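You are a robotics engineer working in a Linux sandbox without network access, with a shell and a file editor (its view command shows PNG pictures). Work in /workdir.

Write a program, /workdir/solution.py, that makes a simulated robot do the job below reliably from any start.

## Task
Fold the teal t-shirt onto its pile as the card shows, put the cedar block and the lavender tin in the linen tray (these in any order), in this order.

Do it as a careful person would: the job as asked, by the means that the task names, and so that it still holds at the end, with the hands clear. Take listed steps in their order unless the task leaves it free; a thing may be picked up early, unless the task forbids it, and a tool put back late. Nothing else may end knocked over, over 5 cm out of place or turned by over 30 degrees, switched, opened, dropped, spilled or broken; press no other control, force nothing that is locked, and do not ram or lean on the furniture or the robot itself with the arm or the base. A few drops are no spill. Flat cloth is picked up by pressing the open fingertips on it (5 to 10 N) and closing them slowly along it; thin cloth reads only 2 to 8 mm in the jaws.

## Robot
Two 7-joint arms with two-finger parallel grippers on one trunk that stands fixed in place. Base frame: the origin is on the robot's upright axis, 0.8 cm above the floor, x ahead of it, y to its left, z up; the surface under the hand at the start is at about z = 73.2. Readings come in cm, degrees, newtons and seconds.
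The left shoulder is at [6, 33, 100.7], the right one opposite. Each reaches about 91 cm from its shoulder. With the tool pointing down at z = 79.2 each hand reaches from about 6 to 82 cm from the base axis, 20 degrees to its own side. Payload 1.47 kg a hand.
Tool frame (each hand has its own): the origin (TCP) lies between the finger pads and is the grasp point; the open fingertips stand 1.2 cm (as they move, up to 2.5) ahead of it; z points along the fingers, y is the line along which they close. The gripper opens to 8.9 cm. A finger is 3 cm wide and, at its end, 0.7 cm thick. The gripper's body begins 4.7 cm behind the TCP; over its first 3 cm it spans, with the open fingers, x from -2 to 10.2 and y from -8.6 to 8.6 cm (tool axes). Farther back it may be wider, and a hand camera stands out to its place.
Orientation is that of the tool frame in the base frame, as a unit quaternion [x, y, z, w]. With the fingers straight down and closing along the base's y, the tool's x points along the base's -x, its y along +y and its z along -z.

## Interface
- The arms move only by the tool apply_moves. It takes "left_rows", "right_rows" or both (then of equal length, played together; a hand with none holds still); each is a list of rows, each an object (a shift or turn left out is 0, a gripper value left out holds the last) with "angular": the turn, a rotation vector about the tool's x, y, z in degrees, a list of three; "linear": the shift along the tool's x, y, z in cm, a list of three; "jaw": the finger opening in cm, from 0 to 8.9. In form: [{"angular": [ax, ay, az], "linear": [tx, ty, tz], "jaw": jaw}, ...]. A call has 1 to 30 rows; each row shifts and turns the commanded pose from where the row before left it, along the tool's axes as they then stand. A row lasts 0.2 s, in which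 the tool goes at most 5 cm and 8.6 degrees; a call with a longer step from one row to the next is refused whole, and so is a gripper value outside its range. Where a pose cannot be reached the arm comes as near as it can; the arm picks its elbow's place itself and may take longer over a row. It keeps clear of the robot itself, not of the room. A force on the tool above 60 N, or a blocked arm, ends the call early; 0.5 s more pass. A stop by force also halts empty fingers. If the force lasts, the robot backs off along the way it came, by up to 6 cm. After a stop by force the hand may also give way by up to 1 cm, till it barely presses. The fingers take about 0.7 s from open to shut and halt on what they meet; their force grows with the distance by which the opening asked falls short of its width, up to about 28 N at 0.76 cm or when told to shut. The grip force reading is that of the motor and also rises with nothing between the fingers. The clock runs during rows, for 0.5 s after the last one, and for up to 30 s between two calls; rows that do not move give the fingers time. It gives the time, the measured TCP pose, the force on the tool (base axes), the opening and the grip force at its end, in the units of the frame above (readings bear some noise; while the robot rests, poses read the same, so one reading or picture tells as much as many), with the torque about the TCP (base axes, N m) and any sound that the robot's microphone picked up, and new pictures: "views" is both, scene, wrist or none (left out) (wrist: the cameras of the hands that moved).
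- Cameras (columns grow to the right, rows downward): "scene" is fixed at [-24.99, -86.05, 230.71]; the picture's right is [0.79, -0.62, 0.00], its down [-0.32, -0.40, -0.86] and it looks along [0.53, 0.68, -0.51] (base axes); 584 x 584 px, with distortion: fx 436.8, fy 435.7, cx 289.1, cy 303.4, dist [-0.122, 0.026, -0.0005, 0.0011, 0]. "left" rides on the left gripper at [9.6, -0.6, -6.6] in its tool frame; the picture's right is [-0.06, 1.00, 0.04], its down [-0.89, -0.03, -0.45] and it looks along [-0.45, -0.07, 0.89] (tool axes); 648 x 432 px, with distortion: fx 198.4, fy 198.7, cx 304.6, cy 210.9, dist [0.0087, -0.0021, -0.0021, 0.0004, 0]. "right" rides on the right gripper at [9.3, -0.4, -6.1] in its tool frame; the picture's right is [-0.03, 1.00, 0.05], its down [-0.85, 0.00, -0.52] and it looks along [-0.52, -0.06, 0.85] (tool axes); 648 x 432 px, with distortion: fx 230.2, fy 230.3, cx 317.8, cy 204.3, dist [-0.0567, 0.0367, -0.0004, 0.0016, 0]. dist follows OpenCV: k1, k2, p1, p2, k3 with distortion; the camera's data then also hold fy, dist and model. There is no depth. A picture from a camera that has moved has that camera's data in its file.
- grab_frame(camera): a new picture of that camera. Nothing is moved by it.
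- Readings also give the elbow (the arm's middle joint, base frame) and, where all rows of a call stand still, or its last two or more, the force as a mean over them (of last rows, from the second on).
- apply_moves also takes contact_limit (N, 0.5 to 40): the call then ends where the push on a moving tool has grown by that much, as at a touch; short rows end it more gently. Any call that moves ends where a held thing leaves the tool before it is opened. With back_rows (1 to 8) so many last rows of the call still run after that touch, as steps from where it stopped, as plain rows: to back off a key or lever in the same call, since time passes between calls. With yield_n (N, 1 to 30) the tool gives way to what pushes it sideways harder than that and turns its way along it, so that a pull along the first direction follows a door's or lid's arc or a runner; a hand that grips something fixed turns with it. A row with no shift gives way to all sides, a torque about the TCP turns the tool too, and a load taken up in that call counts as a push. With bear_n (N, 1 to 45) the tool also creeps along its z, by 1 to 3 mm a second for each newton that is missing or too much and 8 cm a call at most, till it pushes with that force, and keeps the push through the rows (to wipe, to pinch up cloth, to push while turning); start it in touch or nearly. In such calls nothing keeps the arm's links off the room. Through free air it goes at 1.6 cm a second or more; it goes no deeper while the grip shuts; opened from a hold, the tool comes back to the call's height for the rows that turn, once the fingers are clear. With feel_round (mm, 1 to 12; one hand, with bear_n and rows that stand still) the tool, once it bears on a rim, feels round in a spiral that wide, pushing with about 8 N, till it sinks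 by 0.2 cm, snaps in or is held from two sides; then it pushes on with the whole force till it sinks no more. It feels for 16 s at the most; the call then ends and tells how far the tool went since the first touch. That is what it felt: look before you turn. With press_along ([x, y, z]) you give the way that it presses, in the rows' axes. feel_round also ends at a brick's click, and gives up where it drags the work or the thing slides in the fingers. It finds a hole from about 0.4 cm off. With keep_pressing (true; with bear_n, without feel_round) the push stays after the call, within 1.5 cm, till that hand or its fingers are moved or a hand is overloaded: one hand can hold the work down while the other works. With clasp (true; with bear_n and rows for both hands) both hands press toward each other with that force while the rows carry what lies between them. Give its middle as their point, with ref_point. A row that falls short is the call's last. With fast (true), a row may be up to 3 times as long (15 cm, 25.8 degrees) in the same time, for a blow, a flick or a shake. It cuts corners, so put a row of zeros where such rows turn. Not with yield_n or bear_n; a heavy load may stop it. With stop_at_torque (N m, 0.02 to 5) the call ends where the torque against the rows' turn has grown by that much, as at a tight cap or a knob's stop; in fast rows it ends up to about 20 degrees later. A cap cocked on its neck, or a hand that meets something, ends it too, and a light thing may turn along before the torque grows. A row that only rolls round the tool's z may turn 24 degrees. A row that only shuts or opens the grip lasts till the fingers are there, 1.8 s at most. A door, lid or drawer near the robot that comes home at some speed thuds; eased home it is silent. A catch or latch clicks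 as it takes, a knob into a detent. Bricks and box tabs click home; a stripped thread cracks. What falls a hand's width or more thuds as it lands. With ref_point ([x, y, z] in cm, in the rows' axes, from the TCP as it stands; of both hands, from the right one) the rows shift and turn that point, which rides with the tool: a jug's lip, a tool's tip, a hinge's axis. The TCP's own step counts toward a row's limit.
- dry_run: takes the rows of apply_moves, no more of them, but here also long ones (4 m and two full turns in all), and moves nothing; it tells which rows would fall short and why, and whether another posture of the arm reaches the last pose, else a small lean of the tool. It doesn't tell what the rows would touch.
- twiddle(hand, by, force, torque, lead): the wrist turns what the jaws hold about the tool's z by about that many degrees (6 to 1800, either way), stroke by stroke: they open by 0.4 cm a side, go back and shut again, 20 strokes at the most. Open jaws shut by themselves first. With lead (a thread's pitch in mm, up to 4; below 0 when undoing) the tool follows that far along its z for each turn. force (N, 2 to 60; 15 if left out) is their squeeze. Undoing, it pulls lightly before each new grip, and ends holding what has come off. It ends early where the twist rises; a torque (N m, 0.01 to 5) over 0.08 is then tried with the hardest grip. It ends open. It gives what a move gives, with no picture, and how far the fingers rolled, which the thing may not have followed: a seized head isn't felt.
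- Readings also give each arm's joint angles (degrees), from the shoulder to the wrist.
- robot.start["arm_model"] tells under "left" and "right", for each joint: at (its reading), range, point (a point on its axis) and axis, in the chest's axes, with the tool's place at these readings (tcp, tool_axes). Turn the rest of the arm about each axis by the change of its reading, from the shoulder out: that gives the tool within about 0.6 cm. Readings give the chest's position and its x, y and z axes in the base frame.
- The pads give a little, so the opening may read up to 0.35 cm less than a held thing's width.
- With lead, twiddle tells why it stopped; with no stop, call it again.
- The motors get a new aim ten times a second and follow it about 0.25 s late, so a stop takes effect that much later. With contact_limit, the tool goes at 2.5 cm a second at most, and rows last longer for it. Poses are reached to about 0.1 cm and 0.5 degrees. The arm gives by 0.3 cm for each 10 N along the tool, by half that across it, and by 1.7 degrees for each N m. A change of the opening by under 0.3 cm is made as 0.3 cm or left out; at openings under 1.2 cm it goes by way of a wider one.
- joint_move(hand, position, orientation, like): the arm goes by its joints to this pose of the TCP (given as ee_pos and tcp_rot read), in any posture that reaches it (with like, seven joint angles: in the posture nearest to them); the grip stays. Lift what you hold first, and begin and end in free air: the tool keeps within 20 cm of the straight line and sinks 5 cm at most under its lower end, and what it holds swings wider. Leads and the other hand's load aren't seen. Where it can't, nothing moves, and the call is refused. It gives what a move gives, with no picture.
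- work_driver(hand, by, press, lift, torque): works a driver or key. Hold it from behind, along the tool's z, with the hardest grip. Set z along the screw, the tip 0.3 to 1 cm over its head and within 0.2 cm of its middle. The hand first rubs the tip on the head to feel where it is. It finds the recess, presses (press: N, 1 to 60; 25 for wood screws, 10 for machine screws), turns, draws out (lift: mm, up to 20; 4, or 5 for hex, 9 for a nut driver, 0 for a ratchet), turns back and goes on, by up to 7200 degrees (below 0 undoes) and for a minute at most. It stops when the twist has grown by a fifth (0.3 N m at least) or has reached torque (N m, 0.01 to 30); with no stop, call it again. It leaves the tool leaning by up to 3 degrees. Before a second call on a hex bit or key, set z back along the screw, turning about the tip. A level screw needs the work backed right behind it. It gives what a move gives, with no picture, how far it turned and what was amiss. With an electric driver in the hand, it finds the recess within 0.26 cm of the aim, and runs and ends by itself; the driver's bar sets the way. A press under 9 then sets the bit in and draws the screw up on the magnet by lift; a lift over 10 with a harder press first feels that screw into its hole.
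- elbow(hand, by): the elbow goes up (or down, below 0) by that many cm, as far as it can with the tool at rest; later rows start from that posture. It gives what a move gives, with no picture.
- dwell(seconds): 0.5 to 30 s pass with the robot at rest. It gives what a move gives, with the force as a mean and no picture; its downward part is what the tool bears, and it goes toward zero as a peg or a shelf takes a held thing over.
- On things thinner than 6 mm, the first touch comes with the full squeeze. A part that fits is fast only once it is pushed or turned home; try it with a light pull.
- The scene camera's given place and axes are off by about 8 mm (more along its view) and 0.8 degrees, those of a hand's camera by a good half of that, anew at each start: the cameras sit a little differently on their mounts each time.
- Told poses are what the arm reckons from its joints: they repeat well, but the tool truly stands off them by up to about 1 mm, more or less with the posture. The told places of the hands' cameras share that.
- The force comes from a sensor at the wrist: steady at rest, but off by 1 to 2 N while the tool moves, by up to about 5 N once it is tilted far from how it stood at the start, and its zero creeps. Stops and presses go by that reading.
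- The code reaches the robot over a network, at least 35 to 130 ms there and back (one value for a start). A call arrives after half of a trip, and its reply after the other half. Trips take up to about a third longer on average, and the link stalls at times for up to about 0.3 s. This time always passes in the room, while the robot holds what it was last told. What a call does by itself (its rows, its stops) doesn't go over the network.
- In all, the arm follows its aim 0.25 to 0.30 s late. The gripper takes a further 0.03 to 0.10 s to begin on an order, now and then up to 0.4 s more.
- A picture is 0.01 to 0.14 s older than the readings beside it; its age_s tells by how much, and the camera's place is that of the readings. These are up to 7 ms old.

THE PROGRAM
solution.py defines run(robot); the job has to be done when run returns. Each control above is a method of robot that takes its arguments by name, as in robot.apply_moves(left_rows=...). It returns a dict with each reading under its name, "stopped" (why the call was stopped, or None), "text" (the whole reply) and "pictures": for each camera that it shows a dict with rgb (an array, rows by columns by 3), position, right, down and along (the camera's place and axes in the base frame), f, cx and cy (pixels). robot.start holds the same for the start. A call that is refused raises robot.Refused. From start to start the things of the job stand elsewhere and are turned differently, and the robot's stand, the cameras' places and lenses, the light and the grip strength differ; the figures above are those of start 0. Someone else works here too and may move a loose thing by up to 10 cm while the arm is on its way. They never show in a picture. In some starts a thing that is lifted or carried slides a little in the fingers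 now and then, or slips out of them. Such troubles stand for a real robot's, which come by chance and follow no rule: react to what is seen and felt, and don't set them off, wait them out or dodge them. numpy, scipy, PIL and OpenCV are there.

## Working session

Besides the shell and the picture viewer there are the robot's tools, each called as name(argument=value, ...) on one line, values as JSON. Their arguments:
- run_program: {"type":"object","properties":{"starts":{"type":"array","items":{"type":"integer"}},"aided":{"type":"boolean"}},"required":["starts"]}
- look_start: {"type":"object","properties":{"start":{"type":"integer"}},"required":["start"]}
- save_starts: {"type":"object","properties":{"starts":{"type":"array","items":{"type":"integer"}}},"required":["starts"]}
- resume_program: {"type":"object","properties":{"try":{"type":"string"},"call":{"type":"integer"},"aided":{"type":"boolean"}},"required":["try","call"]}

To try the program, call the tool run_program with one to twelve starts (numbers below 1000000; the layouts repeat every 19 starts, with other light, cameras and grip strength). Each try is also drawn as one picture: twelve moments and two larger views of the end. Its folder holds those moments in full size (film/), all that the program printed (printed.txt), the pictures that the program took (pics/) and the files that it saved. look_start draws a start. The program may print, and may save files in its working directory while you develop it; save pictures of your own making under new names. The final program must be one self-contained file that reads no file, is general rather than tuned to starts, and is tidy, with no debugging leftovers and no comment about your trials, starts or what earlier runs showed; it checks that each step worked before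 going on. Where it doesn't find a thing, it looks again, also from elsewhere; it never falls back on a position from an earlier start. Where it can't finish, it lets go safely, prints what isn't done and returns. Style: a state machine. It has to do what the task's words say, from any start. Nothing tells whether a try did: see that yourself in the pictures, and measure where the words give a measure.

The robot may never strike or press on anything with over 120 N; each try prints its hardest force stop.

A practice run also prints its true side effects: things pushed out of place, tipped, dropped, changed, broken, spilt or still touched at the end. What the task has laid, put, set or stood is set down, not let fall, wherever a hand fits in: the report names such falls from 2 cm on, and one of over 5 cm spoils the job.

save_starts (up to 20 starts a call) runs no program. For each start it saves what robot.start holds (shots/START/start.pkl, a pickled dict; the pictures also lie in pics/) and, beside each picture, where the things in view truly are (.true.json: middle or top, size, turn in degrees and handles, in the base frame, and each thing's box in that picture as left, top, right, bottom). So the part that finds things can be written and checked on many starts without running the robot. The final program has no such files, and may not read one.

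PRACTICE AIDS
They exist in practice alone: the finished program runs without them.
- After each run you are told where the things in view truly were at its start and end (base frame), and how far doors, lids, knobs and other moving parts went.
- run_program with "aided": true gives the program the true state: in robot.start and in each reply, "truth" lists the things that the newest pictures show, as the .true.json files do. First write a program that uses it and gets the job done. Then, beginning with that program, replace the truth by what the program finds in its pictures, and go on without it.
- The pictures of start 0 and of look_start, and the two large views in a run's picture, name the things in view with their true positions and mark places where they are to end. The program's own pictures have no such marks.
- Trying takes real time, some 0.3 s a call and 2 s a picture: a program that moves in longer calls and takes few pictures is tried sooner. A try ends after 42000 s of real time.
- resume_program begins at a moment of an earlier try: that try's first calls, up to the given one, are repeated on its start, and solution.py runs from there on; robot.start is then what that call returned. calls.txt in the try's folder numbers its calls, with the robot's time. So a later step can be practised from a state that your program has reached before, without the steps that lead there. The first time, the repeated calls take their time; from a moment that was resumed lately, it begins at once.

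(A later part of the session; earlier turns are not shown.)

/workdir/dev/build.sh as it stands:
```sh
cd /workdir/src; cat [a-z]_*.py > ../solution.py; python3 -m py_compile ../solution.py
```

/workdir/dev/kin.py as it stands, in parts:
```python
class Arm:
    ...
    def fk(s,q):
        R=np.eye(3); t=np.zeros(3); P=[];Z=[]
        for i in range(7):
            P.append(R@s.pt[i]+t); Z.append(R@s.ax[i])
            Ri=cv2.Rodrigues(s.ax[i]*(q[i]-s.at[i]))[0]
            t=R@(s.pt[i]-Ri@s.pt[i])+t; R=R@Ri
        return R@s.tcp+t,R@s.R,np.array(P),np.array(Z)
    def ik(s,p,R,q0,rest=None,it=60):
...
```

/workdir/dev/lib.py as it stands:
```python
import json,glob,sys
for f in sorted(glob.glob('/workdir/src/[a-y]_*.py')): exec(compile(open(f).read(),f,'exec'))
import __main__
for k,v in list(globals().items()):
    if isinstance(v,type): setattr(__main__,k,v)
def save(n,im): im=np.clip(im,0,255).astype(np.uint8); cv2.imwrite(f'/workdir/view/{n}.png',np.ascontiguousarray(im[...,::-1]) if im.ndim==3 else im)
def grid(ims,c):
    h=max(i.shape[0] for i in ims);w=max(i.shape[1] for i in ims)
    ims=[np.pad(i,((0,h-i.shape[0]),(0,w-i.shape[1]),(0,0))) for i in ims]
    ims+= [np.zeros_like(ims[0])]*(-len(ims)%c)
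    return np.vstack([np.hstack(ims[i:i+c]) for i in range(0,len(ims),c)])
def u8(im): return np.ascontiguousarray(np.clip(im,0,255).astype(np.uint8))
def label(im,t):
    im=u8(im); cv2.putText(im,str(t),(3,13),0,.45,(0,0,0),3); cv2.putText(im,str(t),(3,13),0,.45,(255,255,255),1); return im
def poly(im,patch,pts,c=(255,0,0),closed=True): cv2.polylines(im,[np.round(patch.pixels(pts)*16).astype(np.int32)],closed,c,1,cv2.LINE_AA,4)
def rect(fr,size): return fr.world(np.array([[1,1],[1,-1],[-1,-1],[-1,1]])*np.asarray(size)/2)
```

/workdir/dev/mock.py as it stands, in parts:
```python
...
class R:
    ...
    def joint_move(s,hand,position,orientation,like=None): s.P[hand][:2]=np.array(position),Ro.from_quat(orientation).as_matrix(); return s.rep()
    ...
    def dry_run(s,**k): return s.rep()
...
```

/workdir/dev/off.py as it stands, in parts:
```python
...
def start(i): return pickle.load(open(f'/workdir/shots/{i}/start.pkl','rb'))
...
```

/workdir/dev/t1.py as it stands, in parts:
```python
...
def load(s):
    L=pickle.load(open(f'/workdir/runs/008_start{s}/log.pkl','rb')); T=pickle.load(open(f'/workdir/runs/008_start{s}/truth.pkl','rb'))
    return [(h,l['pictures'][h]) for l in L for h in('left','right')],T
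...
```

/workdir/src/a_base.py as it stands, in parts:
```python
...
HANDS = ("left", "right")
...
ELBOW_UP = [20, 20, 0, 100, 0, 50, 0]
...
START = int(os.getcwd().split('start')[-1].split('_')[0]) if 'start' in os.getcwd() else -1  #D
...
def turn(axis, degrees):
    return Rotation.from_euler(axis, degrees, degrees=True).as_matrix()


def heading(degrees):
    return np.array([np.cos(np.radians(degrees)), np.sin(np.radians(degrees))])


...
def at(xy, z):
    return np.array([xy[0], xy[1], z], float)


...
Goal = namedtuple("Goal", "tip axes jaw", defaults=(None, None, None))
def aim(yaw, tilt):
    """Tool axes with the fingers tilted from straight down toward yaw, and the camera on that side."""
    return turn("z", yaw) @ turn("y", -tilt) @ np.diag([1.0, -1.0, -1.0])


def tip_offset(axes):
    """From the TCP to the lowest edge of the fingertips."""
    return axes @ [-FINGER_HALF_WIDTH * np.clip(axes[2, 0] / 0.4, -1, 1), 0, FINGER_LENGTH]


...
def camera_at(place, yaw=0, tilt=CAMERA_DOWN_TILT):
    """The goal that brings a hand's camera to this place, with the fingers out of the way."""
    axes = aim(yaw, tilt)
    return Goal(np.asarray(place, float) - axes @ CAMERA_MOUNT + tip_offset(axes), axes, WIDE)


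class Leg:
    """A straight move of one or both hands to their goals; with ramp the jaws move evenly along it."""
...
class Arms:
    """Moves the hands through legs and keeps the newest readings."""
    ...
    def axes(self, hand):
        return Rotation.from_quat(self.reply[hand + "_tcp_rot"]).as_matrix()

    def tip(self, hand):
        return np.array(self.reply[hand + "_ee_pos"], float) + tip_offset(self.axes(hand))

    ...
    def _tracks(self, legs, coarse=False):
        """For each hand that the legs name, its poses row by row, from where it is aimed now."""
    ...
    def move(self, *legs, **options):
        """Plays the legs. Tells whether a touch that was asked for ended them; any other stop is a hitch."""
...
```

View /workdir/view/a.png

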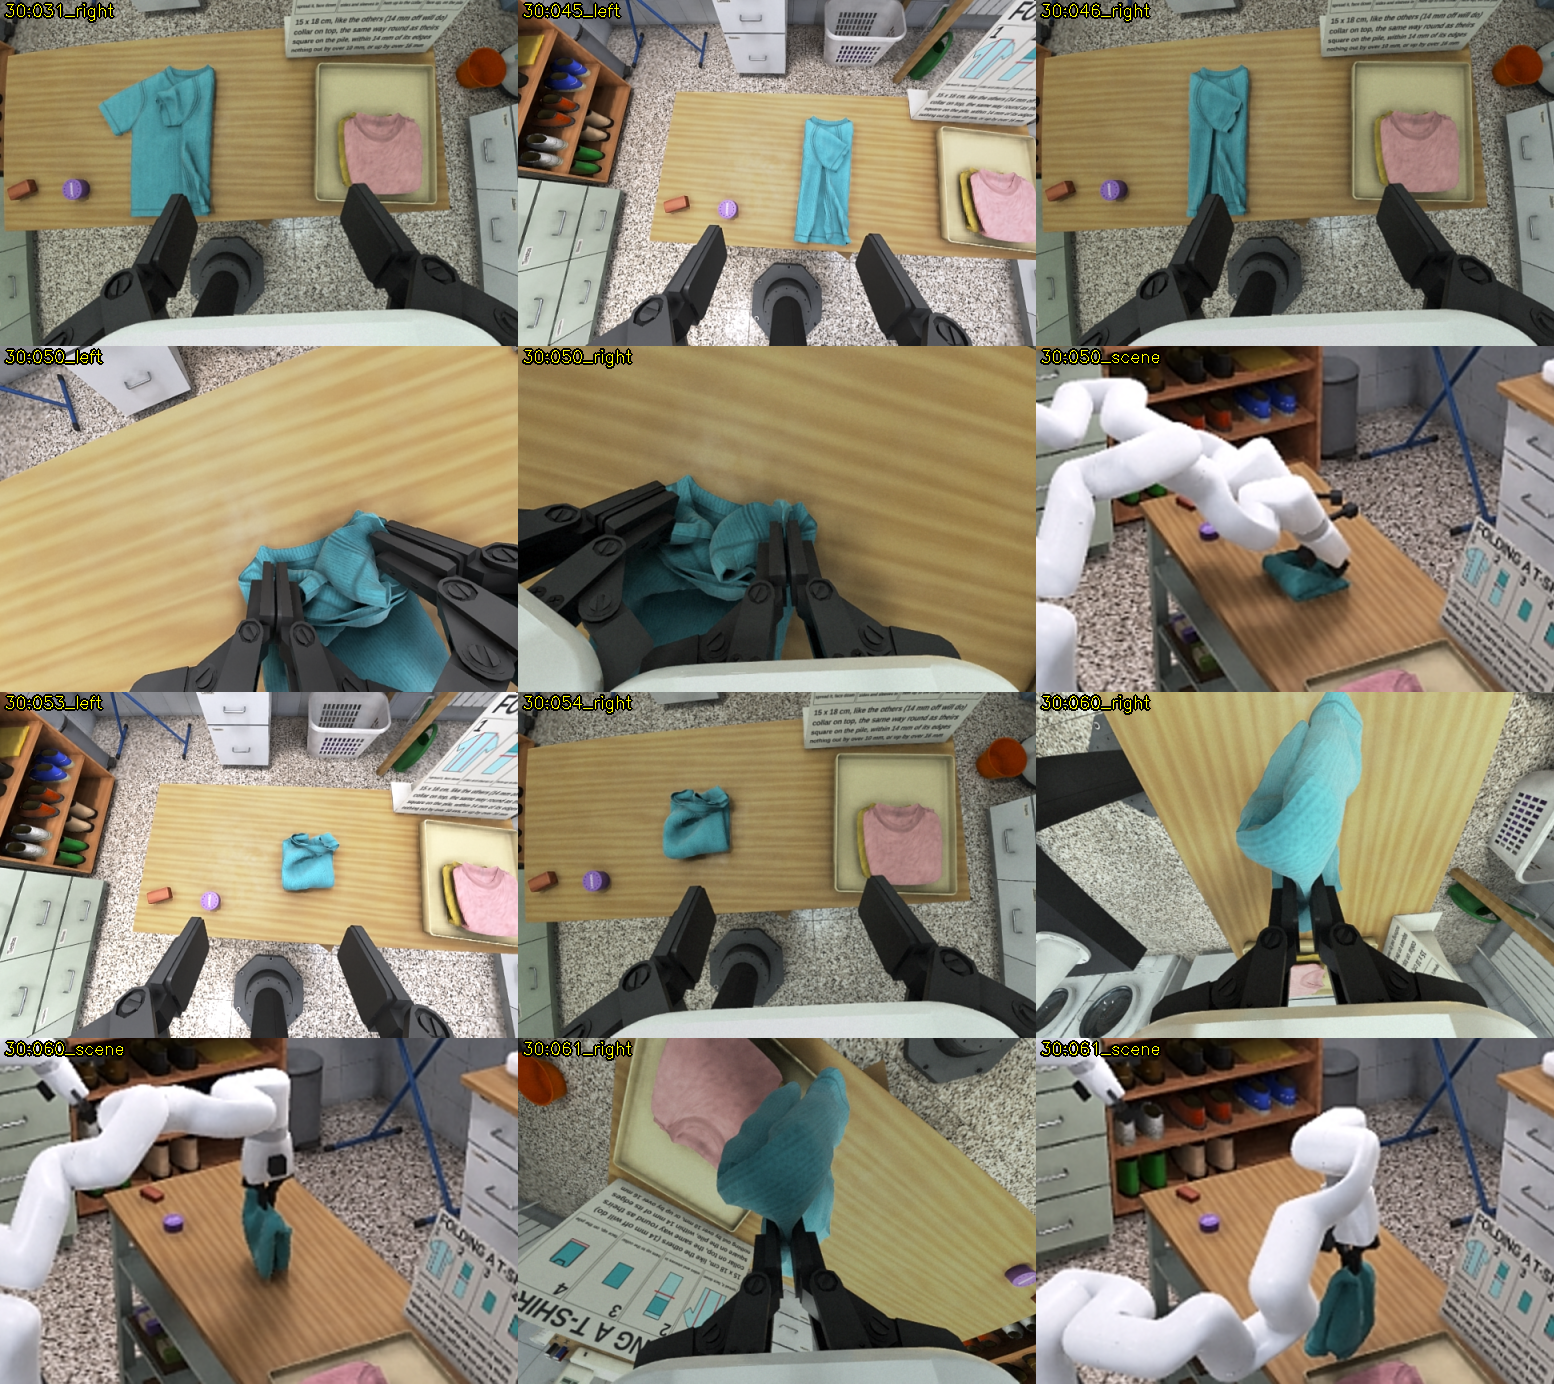

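```bash
cd /workdir/dev; cat > k2.py <<'E'
from lib import *
exec(open('kin.py').read())
s=pickle.load(open('../shots/0/start.pkl','rb'))
A={h:Arm(s['arm_model'][h],s['chest position'],s['chest axes']) for h in HANDS}
def flat_axes(yaw,side,pitch):
    z=turn('z',yaw)@turn('y',pitch)@[1,0,0]; x=side*at(heading(yaw+90),0); return np.column_stack([x,np.cross(z,x),z])
def sols(h,tip,R,n=40,seed=0):
    rng=np.random.default_rng(seed); out=[]
    for _ in range(n):
        q0=np.radians([rng.uniform(-90,60),rng.uniform(0,90),rng.uniform(-30,130),80,rng.uniform(-150,150),60,rng.uniform(-150,150)])
        q,e,r=A[h].ik(np.array(tip,float)-tip_offset(R),R,q0)
        if e<.1 and r<1 and q[1]>0 and q[5]>-2: out.append(np.r_[np.degrees(q),A[h].fk(q)[2][3]])
    return np.array(sorted(out,key=lambda v:(v[5]>0,v[-1])))
if __name__=='__main__':
    np.set_printoptions(precision=0)
    g=camera_at([58,-14,117],0,38); print('look'); print(sols('right',g.tip,g.axes,10))
    for y in(-20,0,22):
        print('inward',y); S=sols('right',[44,y,75],flat_axes(0,1,0),16); print(S[S[:,5]>0][::2])
E
python3 k2.py
```

```text
look
[[ -15.  115.  147.  129. -142.  142.   52.   34.  -37.   92.]
 [ -56.   68.  120.  125.  -91.   90.   74.   24.  -52.  114.]
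 [ -98.   23.  130.  128.  -54.   44.   62.    9.  -42.  129.]
 [-147.   14.  172.  130.  -33.   33.   48.    5.  -35.  130.]]
inward -20
[[-109.  114.   18.  152.  105.   63.    2.   -1.  -57.   84.]
 [ -58.   91.   28.  156.  127.  109.   21.   24.  -56.   96.]
 [  -8.   62.   30.  161. -172.  132.   69.   34.  -35.  110.]
 [  -8.   62.   30.  161. -172.  132.   69.   34.  -35.  110.]
 [  -6.   61.   29.  161. -169.  132.   72.   34.  -33.  111.]
 [   5.   57.   27.  160. -156.  129.   82.   33.  -28.  113.]
 [  40.   48.   10.  157. -129.  111.  104.   25.  -16.  117.]]
inward 0
[[ -21.  115.   52.  134.  140.  124.    8.   31.  -38.   85.]
 [ -21.  115.   52.  134.  140.  124.    8.   31.  -38.   85.]
 [   7.   79.   50.  136. -162.  133.   52.   35.  -25.  103.]
 [  16.   70.   46.  135. -147.  128.   63.   33.  -21.  108.]
 [  28.   60.   38.  133. -133.  119.   73.   29.  -17.  112.]
 [  55.   49.   15.  131. -115.  100.   84.   19.  -11.  116.]]
inward 22
[[  25.  115.   77.   89.  161.  120.   14.   27.  -17.   87.]
 [  25.  115.   77.   89.  161.  120.   14.   27.  -17.   87.]
 [ 128.  109.  -74.   90.   -3.   35.   27.   -7.   -8.   90.]
 [  43.   81.   48.   88. -144.  114.   46.   25.  -10.  102.]
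 [  44.   80.   46.   88. -142.  113.   47.   25.  -10.  102.]
 [  55.   72.   32.   86. -126.  104.   54.   21.   -8.  105.]
 [  65.   68.   18.   85. -114.   96.   58.   17.   -6.  107.]]
```

```bash
cd /workdir; cp src/z_dev.py dev/z12.py; cat > src/z_dev.py <<'E'
def flat_axes(yaw,side,pitch):
    z=turn('z',yaw)@turn('y',pitch)@[1,0,0]; x=side*at(heading(yaw+90),0); return np.column_stack([x,np.cross(z,x),z])
def run(robot):
    import traceback
    a = Arms(robot); LOG = []
    a.show = lambda *k: None
    def rec(h, tag):
        L = a.reply; msg = [l[:200] for l in L['text'].split('\n') if not l.startswith(('time_s', 'left_', 'right_', 'chest', 'head pan', 'left joints', 'right joints', 'pictures'))]
        LOG.append((h, tag, L['time_s'], a.tip(h), a.axes(h), np.array(L[h + '_joint angles']), np.array(L[h + '_elbow']), msg))
    def go(h, goals, tag, n=3):
        tr = a._tracks([Leg({h: g}) for g in goals])[h]
        for g in tr[n::n] + tr[-1:]:
            try: a.move(Leg({h: g}, rows=n))
            except Hitch as e: pass
            rec(h, tag)
    def jm(h, g, like, tag):
        try:
            a.reply = robot.joint_move(hand=h, position=(g.tip - tip_offset(g.axes)).tolist(), orientation=Rotation.from_matrix(g.axes).as_quat().tolist(), like=like)
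        except robot.Refused as e: print('refused', tag, str(e)[:200])
        rec(h, tag)
        a.move(Leg({h: Goal()}, rows=8)); rec(h, 'still')
    try:
        h = 'right'; look = camera_at([58, -14, 117], 0, 38)
        jm(h, camera_at([54, -25, 116]), ELBOW_UP, 'jm')
        V = np.array
        if START == 11:
            go(h, [look], 'look'); go(h, [Goal(V([70, 5, 84.]), aim(10, 30))], 'far'); go(h, [camera_at([52, -40, 110])], 'park'); go(h, [Goal(V([50, 0, 84.]), aim(20, 35))], 'near'); go(h, [look], 'look')
            a.reply = robot.elbow(hand=h, by=-10); rec(h, 'elbow-'); go(h, [Goal(V([70, 5, 84.]), aim(10, 30))], 'far')
            a.reply = robot.elbow(hand=h, by=10); rec(h, 'elbow+'); go(h, [Goal(V([60, -30, 94.]), aim(-90, 0))], 'pile')
        if START in (30, 49, 68):
            y = {30: -20, 49: 0, 68: 15}[START]; F = flat_axes(0, 1, 0)
            go(h, [Goal(V([44, y, 100.]), flat_axes(0, 1, 60))], 'pre'); go(h, [Goal(V([43, y, 76.]), F)], 'flat')
            go(h, [Goal(V([43, y + 6 * (1 - np.cos(t)), 76 + 6 * np.sin(t)]), turn('x', -np.degrees(t)) @ F) for t in np.linspace(0, np.pi, 23)], 'roll')
            go(h, [Goal(V([50, y, 92.]), flat_axes(-35, -1, 45)), Goal(V([52, y - 5, 100.]), flat_axes(-70, -1, 90)), Goal(V([60, -25, 102.]), flat_axes(-140, -1, 90)), Goal(V([70, -35, 102.]), flat_axes(0, 1, 80)), Goal(V([55, -35, 90.]), flat_axes(0, 1, 35))], 'transfer')
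        if START in (87, 106, 125):
            y = {87: -20, 106: 0, 125: 15}[START]; F = flat_axes(0, -1, 0)
            go(h, [Goal(V([42, y, 100.]), aim(0, 30))], 'pre')
            jm(h, Goal(V([43, y, 90.]), F), [-50, 90, 30, 130, 100, 70, 150], 'jm out'); go(h, [Goal(V([43, y, 76.]), F)], 'flat')
            go(h, [Goal(V([43, y - 6 * (1 - np.cos(t)), 76 + 6 * np.sin(t)]), turn('x', np.degrees(t)) @ F) for t in np.linspace(0, np.pi, 23)], 'roll')
            print(robot.dry_run(right_rows=[{'angular': [0, 0, 170]}, {'angular': [0, 0, 100]}, {'linear': [0, 0, 60]}]))
    except Exception as e:
        print('CRASH', traceback.format_exc(-3))
    pickle.dump((LOG, {k: v for k, v in robot.start.items() if k != 'pictures'}), open('log.pkl', 'wb'))
    print(' ' * 2500)
E
sh dev/build.sh
```

```text
(no output)
```

run_program(starts=[11,30,49,68,87,106,125], aided=true)

```text
start 11: the program ran to its end; ended at 48 s after 29 calls; force stops 0; side effects: none; picture: runs/013_start11/film.png
truly, at the start (base frame, cm): teal baby t-shirt middle [69.1, -11.4, 74.5], its own corners (two of the hem, then the upper outer ends) [[52.7, 4.2, 74.4], [49.4, -22.5, 74.7], [75.3, -33.3, 74.5], [80.4, 8.2, 74.5]], the middle of its top edge [85.1, -13.4, 74.4], 100% lying open; cedar block middle [61.3, 29.3, 75.2], turned -73.0 degrees; linen tray top [64.4, -53.7, 74.6], turned -98.0 degrees; lavender tin middle [59.9, 15.2, 75.3], turned 0.0 degrees
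truly, at the end (base frame, cm): teal baby t-shirt middle [69.1, -11.4, 74.5], its own corners (two of the hem, then the upper outer ends) [[52.7, 4.2, 74.4], [49.4, -22.5, 74.7], [75.3, -33.3, 74.5], [80.4, 8.2, 74.5]], the middle of its top edge [85.1, -13.4, 74.4], 100% lying open; cedar block middle [61.3, 29.3, 75.2], turned -73.0 degrees; linen tray top [64.4, -53.7, 74.6], turned -98.0 degrees; lavender tin middle [59.9, 15.2, 75.3], turned 0.0 degrees; folded baby t-shirt middle [59.7, -53.6, 77.6], turned -97.0 degrees; folded baby t-shirt middle [60.4, -53.0, 75.6], turned -100.0 degrees; linen tray middle [64.4, -53.7, 75.3], turned -98.0 degrees; folding card middle [88.2, -53.2, 85.9], turned -95.0 degrees

start 30: the program ran to its end; ended at 47 s after 34 calls; force stops 0; side effects: none; picture: runs/013_start30/film.png
truly, at the start (base frame, cm): teal baby t-shirt middle [69.1, -11.4, 74.5], its own corners (two of the hem, then the upper outer ends) [[52.7, 4.2, 74.4], [49.4, -22.5, 74.7], [75.3, -33.3, 74.5], [80.4, 8.2, 74.5]], the middle of its top edge [85.1, -13.4, 74.4], 100% lying open; cedar block middle [61.3, 29.3, 75.2], turned -73.0 degrees; linen tray top [64.4, -53.7, 74.6], turned -98.0 degrees; lavender tin middle [59.9, 15.2, 75.3], turned 0.0 degrees
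truly, at the end (base frame, cm): teal baby t-shirt middle [69.1, -11.4, 74.5], its own corners (two of the hem, then the upper outer ends) [[52.7, 4.2, 74.4], [49.4, -22.5, 74.7], [75.3, -33.3, 74.5], [80.4, 8.2, 74.5]], the middle of its top edge [85.1, -13.4, 74.4], 100% lying open; cedar block middle [61.3, 29.3, 75.2], turned -73.0 degrees; linen tray top [64.4, -53.7, 74.6], turned -98.0 degrees; lavender tin middle [59.9, 15.2, 75.3], turned 0.0 degrees; folded baby t-shirt middle [59.7, -53.6, 77.6], turned -97.0 degrees; folded baby t-shirt middle [60.4, -53.0, 75.6], turned -100.0 degrees; linen tray middle [64.4, -53.7, 75.3], turned -98.0 degrees; folding card middle [88.2, -53.2, 85.9], turned -95.0 degrees

start 49: the program ran to its end; ended at 40 s after 29 calls; force stops 0; side effects: none; picture: runs/013_start49/film.png
truly, at the start (base frame, cm): teal baby t-shirt middle [69.1, -11.4, 74.5], its own corners (two of the hem, then the upper outer ends) [[52.7, 4.2, 74.4], [49.4, -22.5, 74.7], [75.3, -33.3, 74.5], [80.4, 8.2, 74.5]], the middle of its top edge [85.1, -13.4, 74.4], 100% lying open; cedar block middle [61.3, 29.3, 75.2], turned -73.0 degrees; linen tray top [64.4, -53.7, 74.6], turned -98.0 degrees; lavender tin middle [59.9, 15.2, 75.3], turned 0.0 degrees; folded baby t-shirt middle [59.7, -53.6, 77.6], turned -97.0 degrees; folded baby t-shirt middle [60.4, -53.0, 75.6], turned -100.0 degrees; linen tray middle [64.4, -53.7, 75.3], turned -98.0 degrees; folding card middle [88.2, -53.2, 85.9], turned -95.0 degrees
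truly, at the end (base frame, cm): teal baby t-shirt middle [69.1, -11.4, 74.5], its own corners (two of the hem, then the upper outer ends) [[52.7, 4.2, 74.4], [49.4, -22.5, 74.7], [75.3, -33.3, 74.5], [80.4, 8.2, 74.5]], the middle of its top edge [85.1, -13.4, 74.4], 100% lying open; cedar block middle [61.3, 29.3, 75.2], turned -73.0 degrees; lavender tin middle [59.9, 15.2, 75.3], turned 0.0 degrees; folded baby t-shirt middle [59.7, -53.6, 77.6], turned -97.0 degrees; folded baby t-shirt middle [60.4, -53.0, 75.6], turned -100.0 degrees; linen tray middle [64.4, -53.7, 75.3], turned -98.0 degrees; folding card middle [88.2, -53.2, 85.9], turned -95.0 degrees
truly, parts that move: brown carton front bottom flap turns from 90 (shut) to 0 (open) degrees: 0 at the start, 0 to 0 on the way, 0 at the end; brown carton left bottom flap turns from 90 (shut) to 0 (open) degrees: 0 at the start, 0 to 0 on the way, 0 at the end; brown carton back bottom flap turns from 90 (shut) to 0 (open) degrees: 0 at the start, 0 to 0 on the way, 0 at the end; brown carton right bottom flap turns from 90 (shut) to 0 (open) degrees: -0 at the start, -0 to -0 on the way, -0 at the end

start 68: the program ran to its end; ended at 43 s after 30 calls; force stops 0; side effects: none; picture: runs/013_start68/film.png
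truly, at the start (base frame, cm): teal baby t-shirt middle [69.1, -11.4, 74.5], its own corners (two of the hem, then the upper outer ends) [[52.7, 4.2, 74.4], [49.4, -22.5, 74.7], [75.3, -33.3, 74.5], [80.4, 8.2, 74.5]], the middle of its top edge [85.1, -13.4, 74.4], 100% lying open; cedar block middle [61.3, 29.3, 75.2], turned -73.0 degrees; linen tray top [64.4, -53.7, 74.6], turned -98.0 degrees; lavender tin middle [59.9, 15.2, 75.3], turned 0.0 degrees
truly, at the end (base frame, cm): teal baby t-shirt middle [69.1, -11.4, 74.5], its own corners (two of the hem, then the upper outer ends) [[52.7, 4.2, 74.4], [49.4, -22.5, 74.7], [75.3, -33.3, 74.5], [80.4, 8.2, 74.5]], the middle of its top edge [85.1, -13.4, 74.4], 100% lying open; cedar block middle [61.3, 29.3, 75.2], turned -73.0 degrees; lavender tin middle [59.9, 15.2, 75.3], turned 0.0 degrees; folded baby t-shirt middle [59.7, -53.6, 77.6], turned -97.0 degrees; folded baby t-shirt middle [60.4, -53.0, 75.6], turned -100.0 degrees; linen tray middle [64.4, -53.7, 75.3], turned -98.0 degrees; folding card middle [88.2, -53.2, 85.9], turned -95.0 degrees

start 87: the program ran to its end; ended at 28 s after 21 calls; force stops 0; side effects: none; picture: runs/013_start87/film.png
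truly, at the start (base frame, cm): teal baby t-shirt middle [69.1, -11.4, 74.5], its own corners (two of the hem, then the upper outer ends) [[52.7, 4.2, 74.4], [49.4, -22.5, 74.7], [75.3, -33.3, 74.5], [80.4, 8.2, 74.5]], the middle of its top edge [85.1, -13.4, 74.4], 100% lying open; cedar block middle [61.3, 29.3, 75.2], turned -73.0 degrees; linen tray top [64.4, -53.7, 74.6], turned -98.0 degrees; lavender tin middle [59.9, 15.2, 75.3], turned 0.0 degrees
truly, at the end (base frame, cm): teal baby t-shirt middle [69.1, -11.4, 74.5], its own corners (two of the hem, then the upper outer ends) [[52.7, 4.2, 74.4], [49.4, -22.5, 74.7], [75.3, -33.3, 74.5], [80.4, 8.2, 74.5]], the middle of its top edge [85.1, -13.4, 74.4], 100% lying open; cedar block middle [61.3, 29.3, 75.2], turned -73.0 degrees; linen tray top [64.4, -53.7, 74.6], turned -98.0 degrees; lavender tin middle [59.9, 15.2, 75.3], turned 0.0 degrees; folded baby t-shirt middle [59.7, -53.6, 77.6], turned -97.0 degrees; folded baby t-shirt middle [60.4, -53.0, 75.6], turned -100.0 degrees; linen tray middle [64.4, -53.7, 75.3], turned -98.0 degrees; brown carton back bottom flap middle [46.7, -20.9, 40.9], turned to 0.0 degrees (shut 90.0, open 0.0); brown carton back wall middle [54.2, -26.6, 40.9], turned to 178.0 degrees (shut 90.0, open 0.0); brown carton back top flap middle [61.7, -32.2, 40.9], turned to 0.0 degrees (shut 90.0, open 0.0)
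truly, parts that move: brown carton back bottom flap turns from 90 (shut) to 0 (open) degrees: 0 at the start, 0 to 0 on the way, 0 at the end; brown carton back wall turns from 90 (shut) to 0 (open) degrees: 178 at the start, 178 to 178 on the way, 178 at the end; brown carton back top flap turns from 90 (shut) to 0 (open) degrees: 0 at the start, 0 to 0 on the way, 0 at the end

start 106: the program ran to its end; ended at 29 s after 22 calls; force stops 0; side effects: none; picture: runs/013_start106/film.png
truly, at the start (base frame, cm): teal baby t-shirt middle [69.1, -11.4, 74.5], its own corners (two of the hem, then the upper outer ends) [[52.7, 4.2, 74.4], [49.4, -22.5, 74.7], [75.3, -33.3, 74.5], [80.4, 8.2, 74.5]], the middle of its top edge [85.1, -13.4, 74.4], 100% lying open; cedar block middle [61.3, 29.3, 75.2], turned -73.0 degrees; linen tray top [64.4, -53.7, 74.6], turned -98.0 degrees; lavender tin middle [59.9, 15.2, 75.3], turned 0.0 degrees; folded baby t-shirt middle [59.7, -53.6, 77.6], turned -97.0 degrees; folded baby t-shirt middle [60.4, -53.0, 75.6], turned -100.0 degrees; linen tray middle [64.4, -53.7, 75.3], turned -98.0 degrees
truly, at the end (base frame, cm): teal baby t-shirt middle [69.1, -11.4, 74.5], its own corners (two of the hem, then the upper outer ends) [[52.7, 4.2, 74.4], [49.4, -22.5, 74.7], [75.3, -33.3, 74.5], [80.4, 8.2, 74.5]], the middle of its top edge [85.1, -13.4, 74.4], 100% lying open; cedar block middle [61.3, 29.3, 75.2], turned -73.0 degrees; linen tray top [64.4, -53.7, 74.6], turned -98.0 degrees; lavender tin middle [59.9, 15.2, 75.3], turned 0.0 degrees; brown carton back bottom flap middle [46.7, -20.9, 40.9], turned to 0.0 degrees (shut 90.0, open 0.0); brown carton front bottom flap middle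 [56.9, -7.3, 39.9], turned to 0.0 degrees (shut 90.0, open 0.0); brown carton left bottom flap middle [59.4, -4.8, 40.6], turned to 0.0 degrees (shut 90.0, open 0.0)
truly, parts that move: brown carton back bottom flap turns from 90 (shut) to 0 (open) degrees: 0 at the start, 0 to 0 on the way, 0 at the end; brown carton front bottom flap turns from 90 (shut) to 0 (open) degrees: 0 at the start, 0 to 0 on the way, 0 at the end; brown carton left bottom flap turns from 90 (shut) to 0 (open) degrees: 0 at the start, 0 to 0 on the way, 0 at the end

start 125: the program ran to its end; ended at 31 s after 20 calls; force stops 0; side effects: none; picture: runs/013_start125/film.png
truly, at the start (base frame, cm): teal baby t-shirt middle [69.1, -11.4, 74.5], its own corners (two of the hem, then the upper outer ends) [[52.7, 4.2, 74.4], [49.4, -22.5, 74.7], [75.3, -33.3, 74.5], [80.4, 8.2, 74.5]], the middle of its top edge [85.1, -13.4, 74.4], 100% lying open; cedar block middle [61.3, 29.3, 75.2], turned -73.0 degrees; linen tray top [64.4, -53.7, 74.6], turned -98.0 degrees; lavender tin middle [59.9, 15.2, 75.3], turned 0.0 degrees; folded baby t-shirt middle [59.7, -53.6, 77.6], turned -97.0 degrees; folded baby t-shirt middle [60.4, -53.0, 75.6], turned -100.0 degrees; linen tray middle [64.4, -53.7, 75.3], turned -98.0 degrees
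truly, at the end (base frame, cm): teal baby t-shirt middle [69.1, -11.4, 74.5], its own corners (two of the hem, then the upper outer ends) [[52.7, 4.2, 74.4], [49.4, -22.5, 74.7], [75.3, -33.3, 74.5], [80.4, 8.2, 74.5]], the middle of its top edge [85.1, -13.4, 74.4], 100% lying open; cedar block middle [61.3, 29.3, 75.2], turned -73.0 degrees; lavender tin middle [59.9, 15.2, 75.3], turned 0.0 degrees; olive soap middle [57.0, 13.6, 42.2], turned -96.0 degrees; brown carton left bottom flap middle [59.4, -4.8, 40.6], turned to 0.0 degrees (shut 90.0, open 0.0); brown carton front bottom flap middle [56.9, -7.3, 39.9], turned to 0.0 degrees (shut 90.0, open 0.0); lavender soap middle [57.7, 25.2, 42.2], turned -91.0 degrees
truly, parts that move: brown carton left bottom flap turns from 90 (shut) to 0 (open) degrees: 0 at the start, 0 to 0 on the way, 0 at the end; brown carton front bottom flap turns from 90 (shut) to 0 (open) degrees: 0 at the start, 0 to 0 on the way, 0 at the end
```

```bash
cd /workdir/dev; cat > k3.py <<'E'
from k2 import *
np.set_printoptions(precision=0)
for S in sys.argv[1:]:
    LOG,st=pickle.load(open(f'../runs/013_start{S}/log.pkl','rb')); arm=Arm(st['arm_model']['right'],st['chest position'],st['chest axes']); print('==',S); prev=None
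    for i,(h,tag,t,tip,R,q,el,msg) in enumerate(LOG):
        if prev is not None and (np.abs(q-prev).max()<.5) and tag!='still': continue
        if i+1<len(LOG) and LOG[i+1][1]==tag and i%2 and not msg: continue
        print(tag,round(t),tip,'q',q,'el',el,*[m.split('(row')[-1][:90] for m in msg]); prev=q
E
python3 k3.py 11 30 49 68 106 | sed 's/\. / /g; s/\.\]/]/g; s/  */ /g'; grep -v '^ *$' ../runs/013_start106/printed.txt | cut -c1-900
```

```text
== 11
jm 4 [ 49 -25 103] q [ 15 -29 -2 140 -11 41 20] el [ -3 -36 129]
still 6 [ 49 -25 103] q [ 15 -29 -2 140 -11 41 20] el [ -3 -36 129]
look 7 [ 55 -14 103] q [ 11 -15 13 131 -23 31 41] el [ 3 -32 130]
look 9 [ 55 -14 103] q [ 11 -15 13 131 -24 30 41] el [ 3 -32 130]
far 11 [61 -6 95] q [ 11 10 18 115 -38 28 53] el [ 16 -30 129]
far 14 [70 5 84] q [ 20 45 16 80 -41 34 50] el [ 28 -23 118]
park 17 [ 58 -17 90] q [ -4 2 20 132 -21 18 30] el [ 12 -32 130]
park 20 [ 47 -40 97] q [ -6 -31 -6 152 5 30 -15] el [ -5 -32 128]
park 22 [ 47 -40 97] q [ -6 -31 -6 151 5 32 -15] el [ -4 -33 129]
near 24 [ 48 -28 93] q [ 1 -27 7 156 7 20 -4] el [ -3 -32 129]
near 26 [50 -4 85] q [-82 -10 114 142 -25 1 42] el [ 10 -25 129]
near 28 [50 0 84] q [-92 -16 129 138 -18 -2 39] el [ 11 -22 128]
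look 29 [52 -7 94] q [-28 -10 58 138 -19 14 38] el [ 6 -28 130]
look 32 [ 55 -14 103] q [-19 -20 41 132 -5 28 28] el [ 1 -28 130]
elbow- 34 [ 55 -14 103] q [-58 -53 67 128 57 46 -14] el [ -2 -12 120]
far 36 [61 -6 95] q [-78 -52 92 112 62 41 -13] el [ 6 -9 119]
far 40 [70 5 84] q [-117 -52 138 81 33 32 7] el [ 21 -12 116]
elbow+ 41 [70 5 84] q [-134 -45 162 82 -1 27 27] el [ 24 -17 118] right hand out of reach, approached as far as the arm can: row 1
pile 43 [68 -3 86] q [-127 -37 149 92 9 34 39] el [ 21 -18 121]
pile 46 [ 63 -19 91] q [-126 -23 136 102 13 53 66] el [ 18 -23 126]
pile 48 [ 60 -30 94] q [-131 -21 127 100 18 68 82] el [ 18 -26 127]
== 30
jm 4 [ 49 -25 103] q [ 15 -29 -2 140 -11 41 20] el [ -3 -36 129]
still 6 [ 49 -25 103] q [ 15 -29 -2 140 -11 41 20] el [ -3 -36 129]
pre 7 [ 47 -24 102] q [ 20 -31 -3 142 -16 41 2] el [ -4 -37 129]
pre 10 [ 45 -21 100] q [ 31 -36 -7 149 -25 42 -34] el [ -5 -40 127]
pre 11 [ 44 -20 100] q [ 34 -38 -9 150 -27 42 -48] el [ -5 -41 127]
flat 13 [ 44 -20 91] q [-37 -52 50 170 -67 -24 5] el [ -8 -17 122]
flat 16 [ 43 -20 89] q [ -68 -115 70 168 -59 -80 43] el [ 1 -6 90] 1: the arm would meet the robot's body; short by 1.0 cm and 2.0 degrees)
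roll 24 [ 43 -19 88] q [ -67 -116 73 168 -54 -82 52] el [ 0 -6 89] 2: the arm would meet the robot's body; short by 0.9 cm and 7.0 degrees)
transfer 26 [ 44 -19 89] q [-77 -98 70 164 -60 -81 13] el [ 4 -3 98]
transfer 28 [ 46 -20 90] q [-83 -81 65 145 -85 -72 -29] el [ 7 -4 107]
transfer 31 [ 48 -20 91] q [ -88 -86 65 125 -101 -72 -54] el [ 10 -4 105]
transfer 33 [ 50 -21 93] q [ -91 -85 65 115 -111 -72 -79] el [ 11 -4 105]
transfer 36 [ 52 -25 100] q [-134 -49 101 70 -132 -95 -43] el [ 26 -20 119]
transfer 39 [ 56 -25 101] q [-170 -45 174 40 -175 -94 22] el [ 30 -29 118] 2: joint 3, 5, 6 at its end (1 is at the shoulder); short by 0.6 cm and 4.0 degrees)
transfer 40 [ 56 -25 101] q [-170 -46 174 40 -174 -95 23] el [ 30 -29 117] 1: joint 3, 5, 6 at its end (1 is at the shoulder); short by 0.7 cm and 5.0 degrees)
transfer 41 [ 56 -25 101] q [-170 -46 172 39 -173 -94 25] el [ 30 -29 117] 1: joint 3, 5, 6 at its end (1 is at the shoulder); short by 1.2 cm and 5.0 degrees)
transfer 43 [ 61 -29 100] q [-175 -54 166 24 -164 -95 46] el [ 33 -32 114] 4: joint 1, 6 at its end (1 is at the shoulder); short by 0.9 cm and 4.0 degrees)
transfer 45 [ 60 -35 94] q [-153 -8 143 114 -153 -23 59] el [ 15 -32 129]
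transfer 47 [ 55 -35 90] q [-112 34 101 147 -141 19 20] el [ 5 -49 126]
== 49
jm 4 [ 49 -25 103] q [ 16 -29 -2 140 -11 41 19] el [ -3 -36 129]
still 6 [ 49 -25 103] q [ 15 -29 -2 140 -11 42 20] el [ -3 -36 129]
pre 7 [ 47 -18 102] q [ 21 -26 3 139 -16 42 10] el [ -2 -36 129]
pre 10 [ 45 -5 101] q [ 32 -16 12 132 -24 44 -15] el [ 3 -34 130]
pre 11 [ 44 0 100] q [ 34 -11 14 127 -28 47 -24] el [ 5 -32 130]
flat 12 [44 -0 91] q [ 28 -5 26 141 -81 39 30] el [ 7 -30 130]
flat 15 [43 -0 77] q [ 48 45 23 135 -116 101 80] el [ 21 -14 118] 3: the arm would meet the robot's body; short by 1.1 cm and 3.0 degrees)
roll 18 [43 2 80] q [ 30 47 41 138 -124 113 31] el [ 25 -18 118]
roll 20 [43 6 82] q [ 38 43 38 130 -119 107 -22] el [ 22 -16 119]
roll 22 [43 11 80] q [ 49 51 31 117 -118 105 -74] el [ 21 -12 116]
roll 24 [43 12 78] q [ 52 55 27 112 -117 103 -98] el [ 20 -10 114] 1: the arm would meet the robot's body; short by 0.7 cm and 5.0 degrees)
transfer 27 [49 2 90] q [ 19 23 44 113 -72 75 -138] el [ 19 -25 126]
transfer 30 [51 -4 98] q [ -3 17 48 97 -27 74 -158] el [ 18 -30 128]
transfer 32 [ 55 -14 101] q [ -15 13 41 93 -8 77 -141] el [ 17 -32 128]
transfer 34 [ 62 -27 102] q [ -19 17 30 86 -9 78 -110] el [ 19 -35 127]
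transfer 37 [ 65 -35 98] q [-26 4 24 116 -1 36 -92] el [ 13 -34 130]
transfer 40 [ 55 -35 90] q [ 27 0 -34 164 -8 -39 -87] el [ 11 -33 130]
== 68
jm 4 [ 49 -25 103] q [ 15 -29 -2 140 -11 42 20] el [ -3 -36 129]
still 6 [ 49 -25 103] q [ 15 -29 -2 140 -11 42 20] el [ -3 -36 129]
pre 7 [ 47 -14 102] q [ 21 -23 8 135 -17 42 15] el [ -0 -35 130]
pre 10 [ 45 8 101] q [ 32 4 24 110 -33 54 -0] el [ 11 -28 130]
pre 11 [ 44 15 100] q [ 37 15 27 98 -39 60 -10] el [ 14 -24 128]
flat 12 [44 15 91] q [ 47 19 22 113 -77 55 28] el [ 14 -21 127]
flat 14 [43 15 77] q [ 68 53 11 106 -107 90 68] el [ 15 -8 114] 3: the arm would meet the robot's body; short by 1.1 cm and 2.0 degrees)
roll 15 [43 15 77] q [ 68 54 10 106 -107 90 63] el [ 15 -8 114] 2: the arm would meet the robot's body; short by 0.4 cm and 6.0 degrees)
roll 17 [43 16 80] q [ 71 49 8 108 -105 90 25] el [ 14 -9 116]
roll 19 [43 21 82] q [ 74 52 6 96 -103 88 -32] el [ 13 -8 115]
roll 22 [43 25 80] q [ 62 67 27 80 -118 99 -88] el [ 18 -7 108]
transfer 27 [48 18 89] q [ 28 63 70 81 -105 105 -134] el [ 27 -16 112]
transfer 30 [51 12 97] q [ 20 63 85 57 -82 111 -141] el [ 29 -19 114]
transfer 33 [ 54 -0 101] q [ -13 64 102 73 -67 107 -113] el [ 32 -34 115]
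transfer 36 [ 59 -21 102] q [-43 63 107 84 -64 107 -88] el [ 28 -47 115]
transfer 38 [ 70 -35 102] q [-46 62 98 70 -70 97 -62] el [ 27 -48 115]
transfer 41 [ 55 -35 90] q [-107 84 95 156 -132 55 -24] el [ 2 -62 104]
== 106
jm 4 [ 49 -25 103] q [ 16 -29 -2 140 -11 41 20] el [ -3 -36 129]
still 6 [ 49 -25 103] q [ 16 -29 -2 140 -11 41 20] el [ -3 -36 129]
pre 7 [ 45 -12 101] q [ 17 -25 14 138 -13 42 40] el [ -2 -34 129]
pre 10 [ 43 -1 100] q [ 17 -15 29 129 -18 43 59] el [ 2 -31 130]
still 12 [ 43 -1 100] q [ 17 -15 29 129 -18 43 59] el [ 2 -31 130]
flat 15 [42 -0 88] q [-40 -66 82 159 -41 -32 146] el [-11 -12 113]
flat 19 [43 -0 81] q [-53 -72 135 145 67 -39 113] el [ -8 -8 106] 2: the arm would meet the robot's body; short by 1.9 cm and 7.0 degrees)
roll 21 [43 -0 81] q [-55 -74 137 142 71 -41 113] el [ -8 -7 105] 1: the arm would meet the robot's body; short by 0.4 cm and 3.0 degrees)
roll 28 [43 -4 80] q [-57 -71 140 142 82 -39 42] el [ -7 -7 106] 8: the arm would meet the robot's body; short by 0.2 cm and 5.0 degrees)
refused jm out it found no way there; nothing moved
{'stopped': None, 'text': "right hand would fall short: row 1, 2, 3 (row 1: the arm would meet the robot's body; short by 0.0 cm and 36.0 degrees; no clear posture reaches the last pose from here)", 'right hand would fall short': "row 1, 2, 3 (row 1: the arm would meet the robot's body; short by 0.0 cm and 36.0 degrees; no clear posture reaches the last pose from here)", 'truth': [{'name': 'teal baby t-shirt', 'centre': [69.1, -11.4, 74.5], 'corners': [[49.4, -22.5, 74.7], [75.3, -33.3, 74.5], [80.4, 8.2, 74.5], [52.7, 4.2, 74.4]], 'top_z': 75.1, 'own_corners': [[52.7, 4.2, 74.4], [49.4, -22.5, 74.7], [75.3, -33.3, 74.5], [80.4, 8.2, 74.5]], 'lies_open': 1.0, 'neck': [85.1, -13.4, 74.4]}, {'name': 'cedar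 block', 'centre': [61.3, 29.3, 75.2], 'size': [5.8, 3.1, 1.9], 'yaw': -73.0, 'tilt': 0, 'foot_top_z': [74.2, 76.1]}, {'name': 'linen tray', 'top': [64.4, -53.7, 74.6], 'size': [25.0, 30.
```

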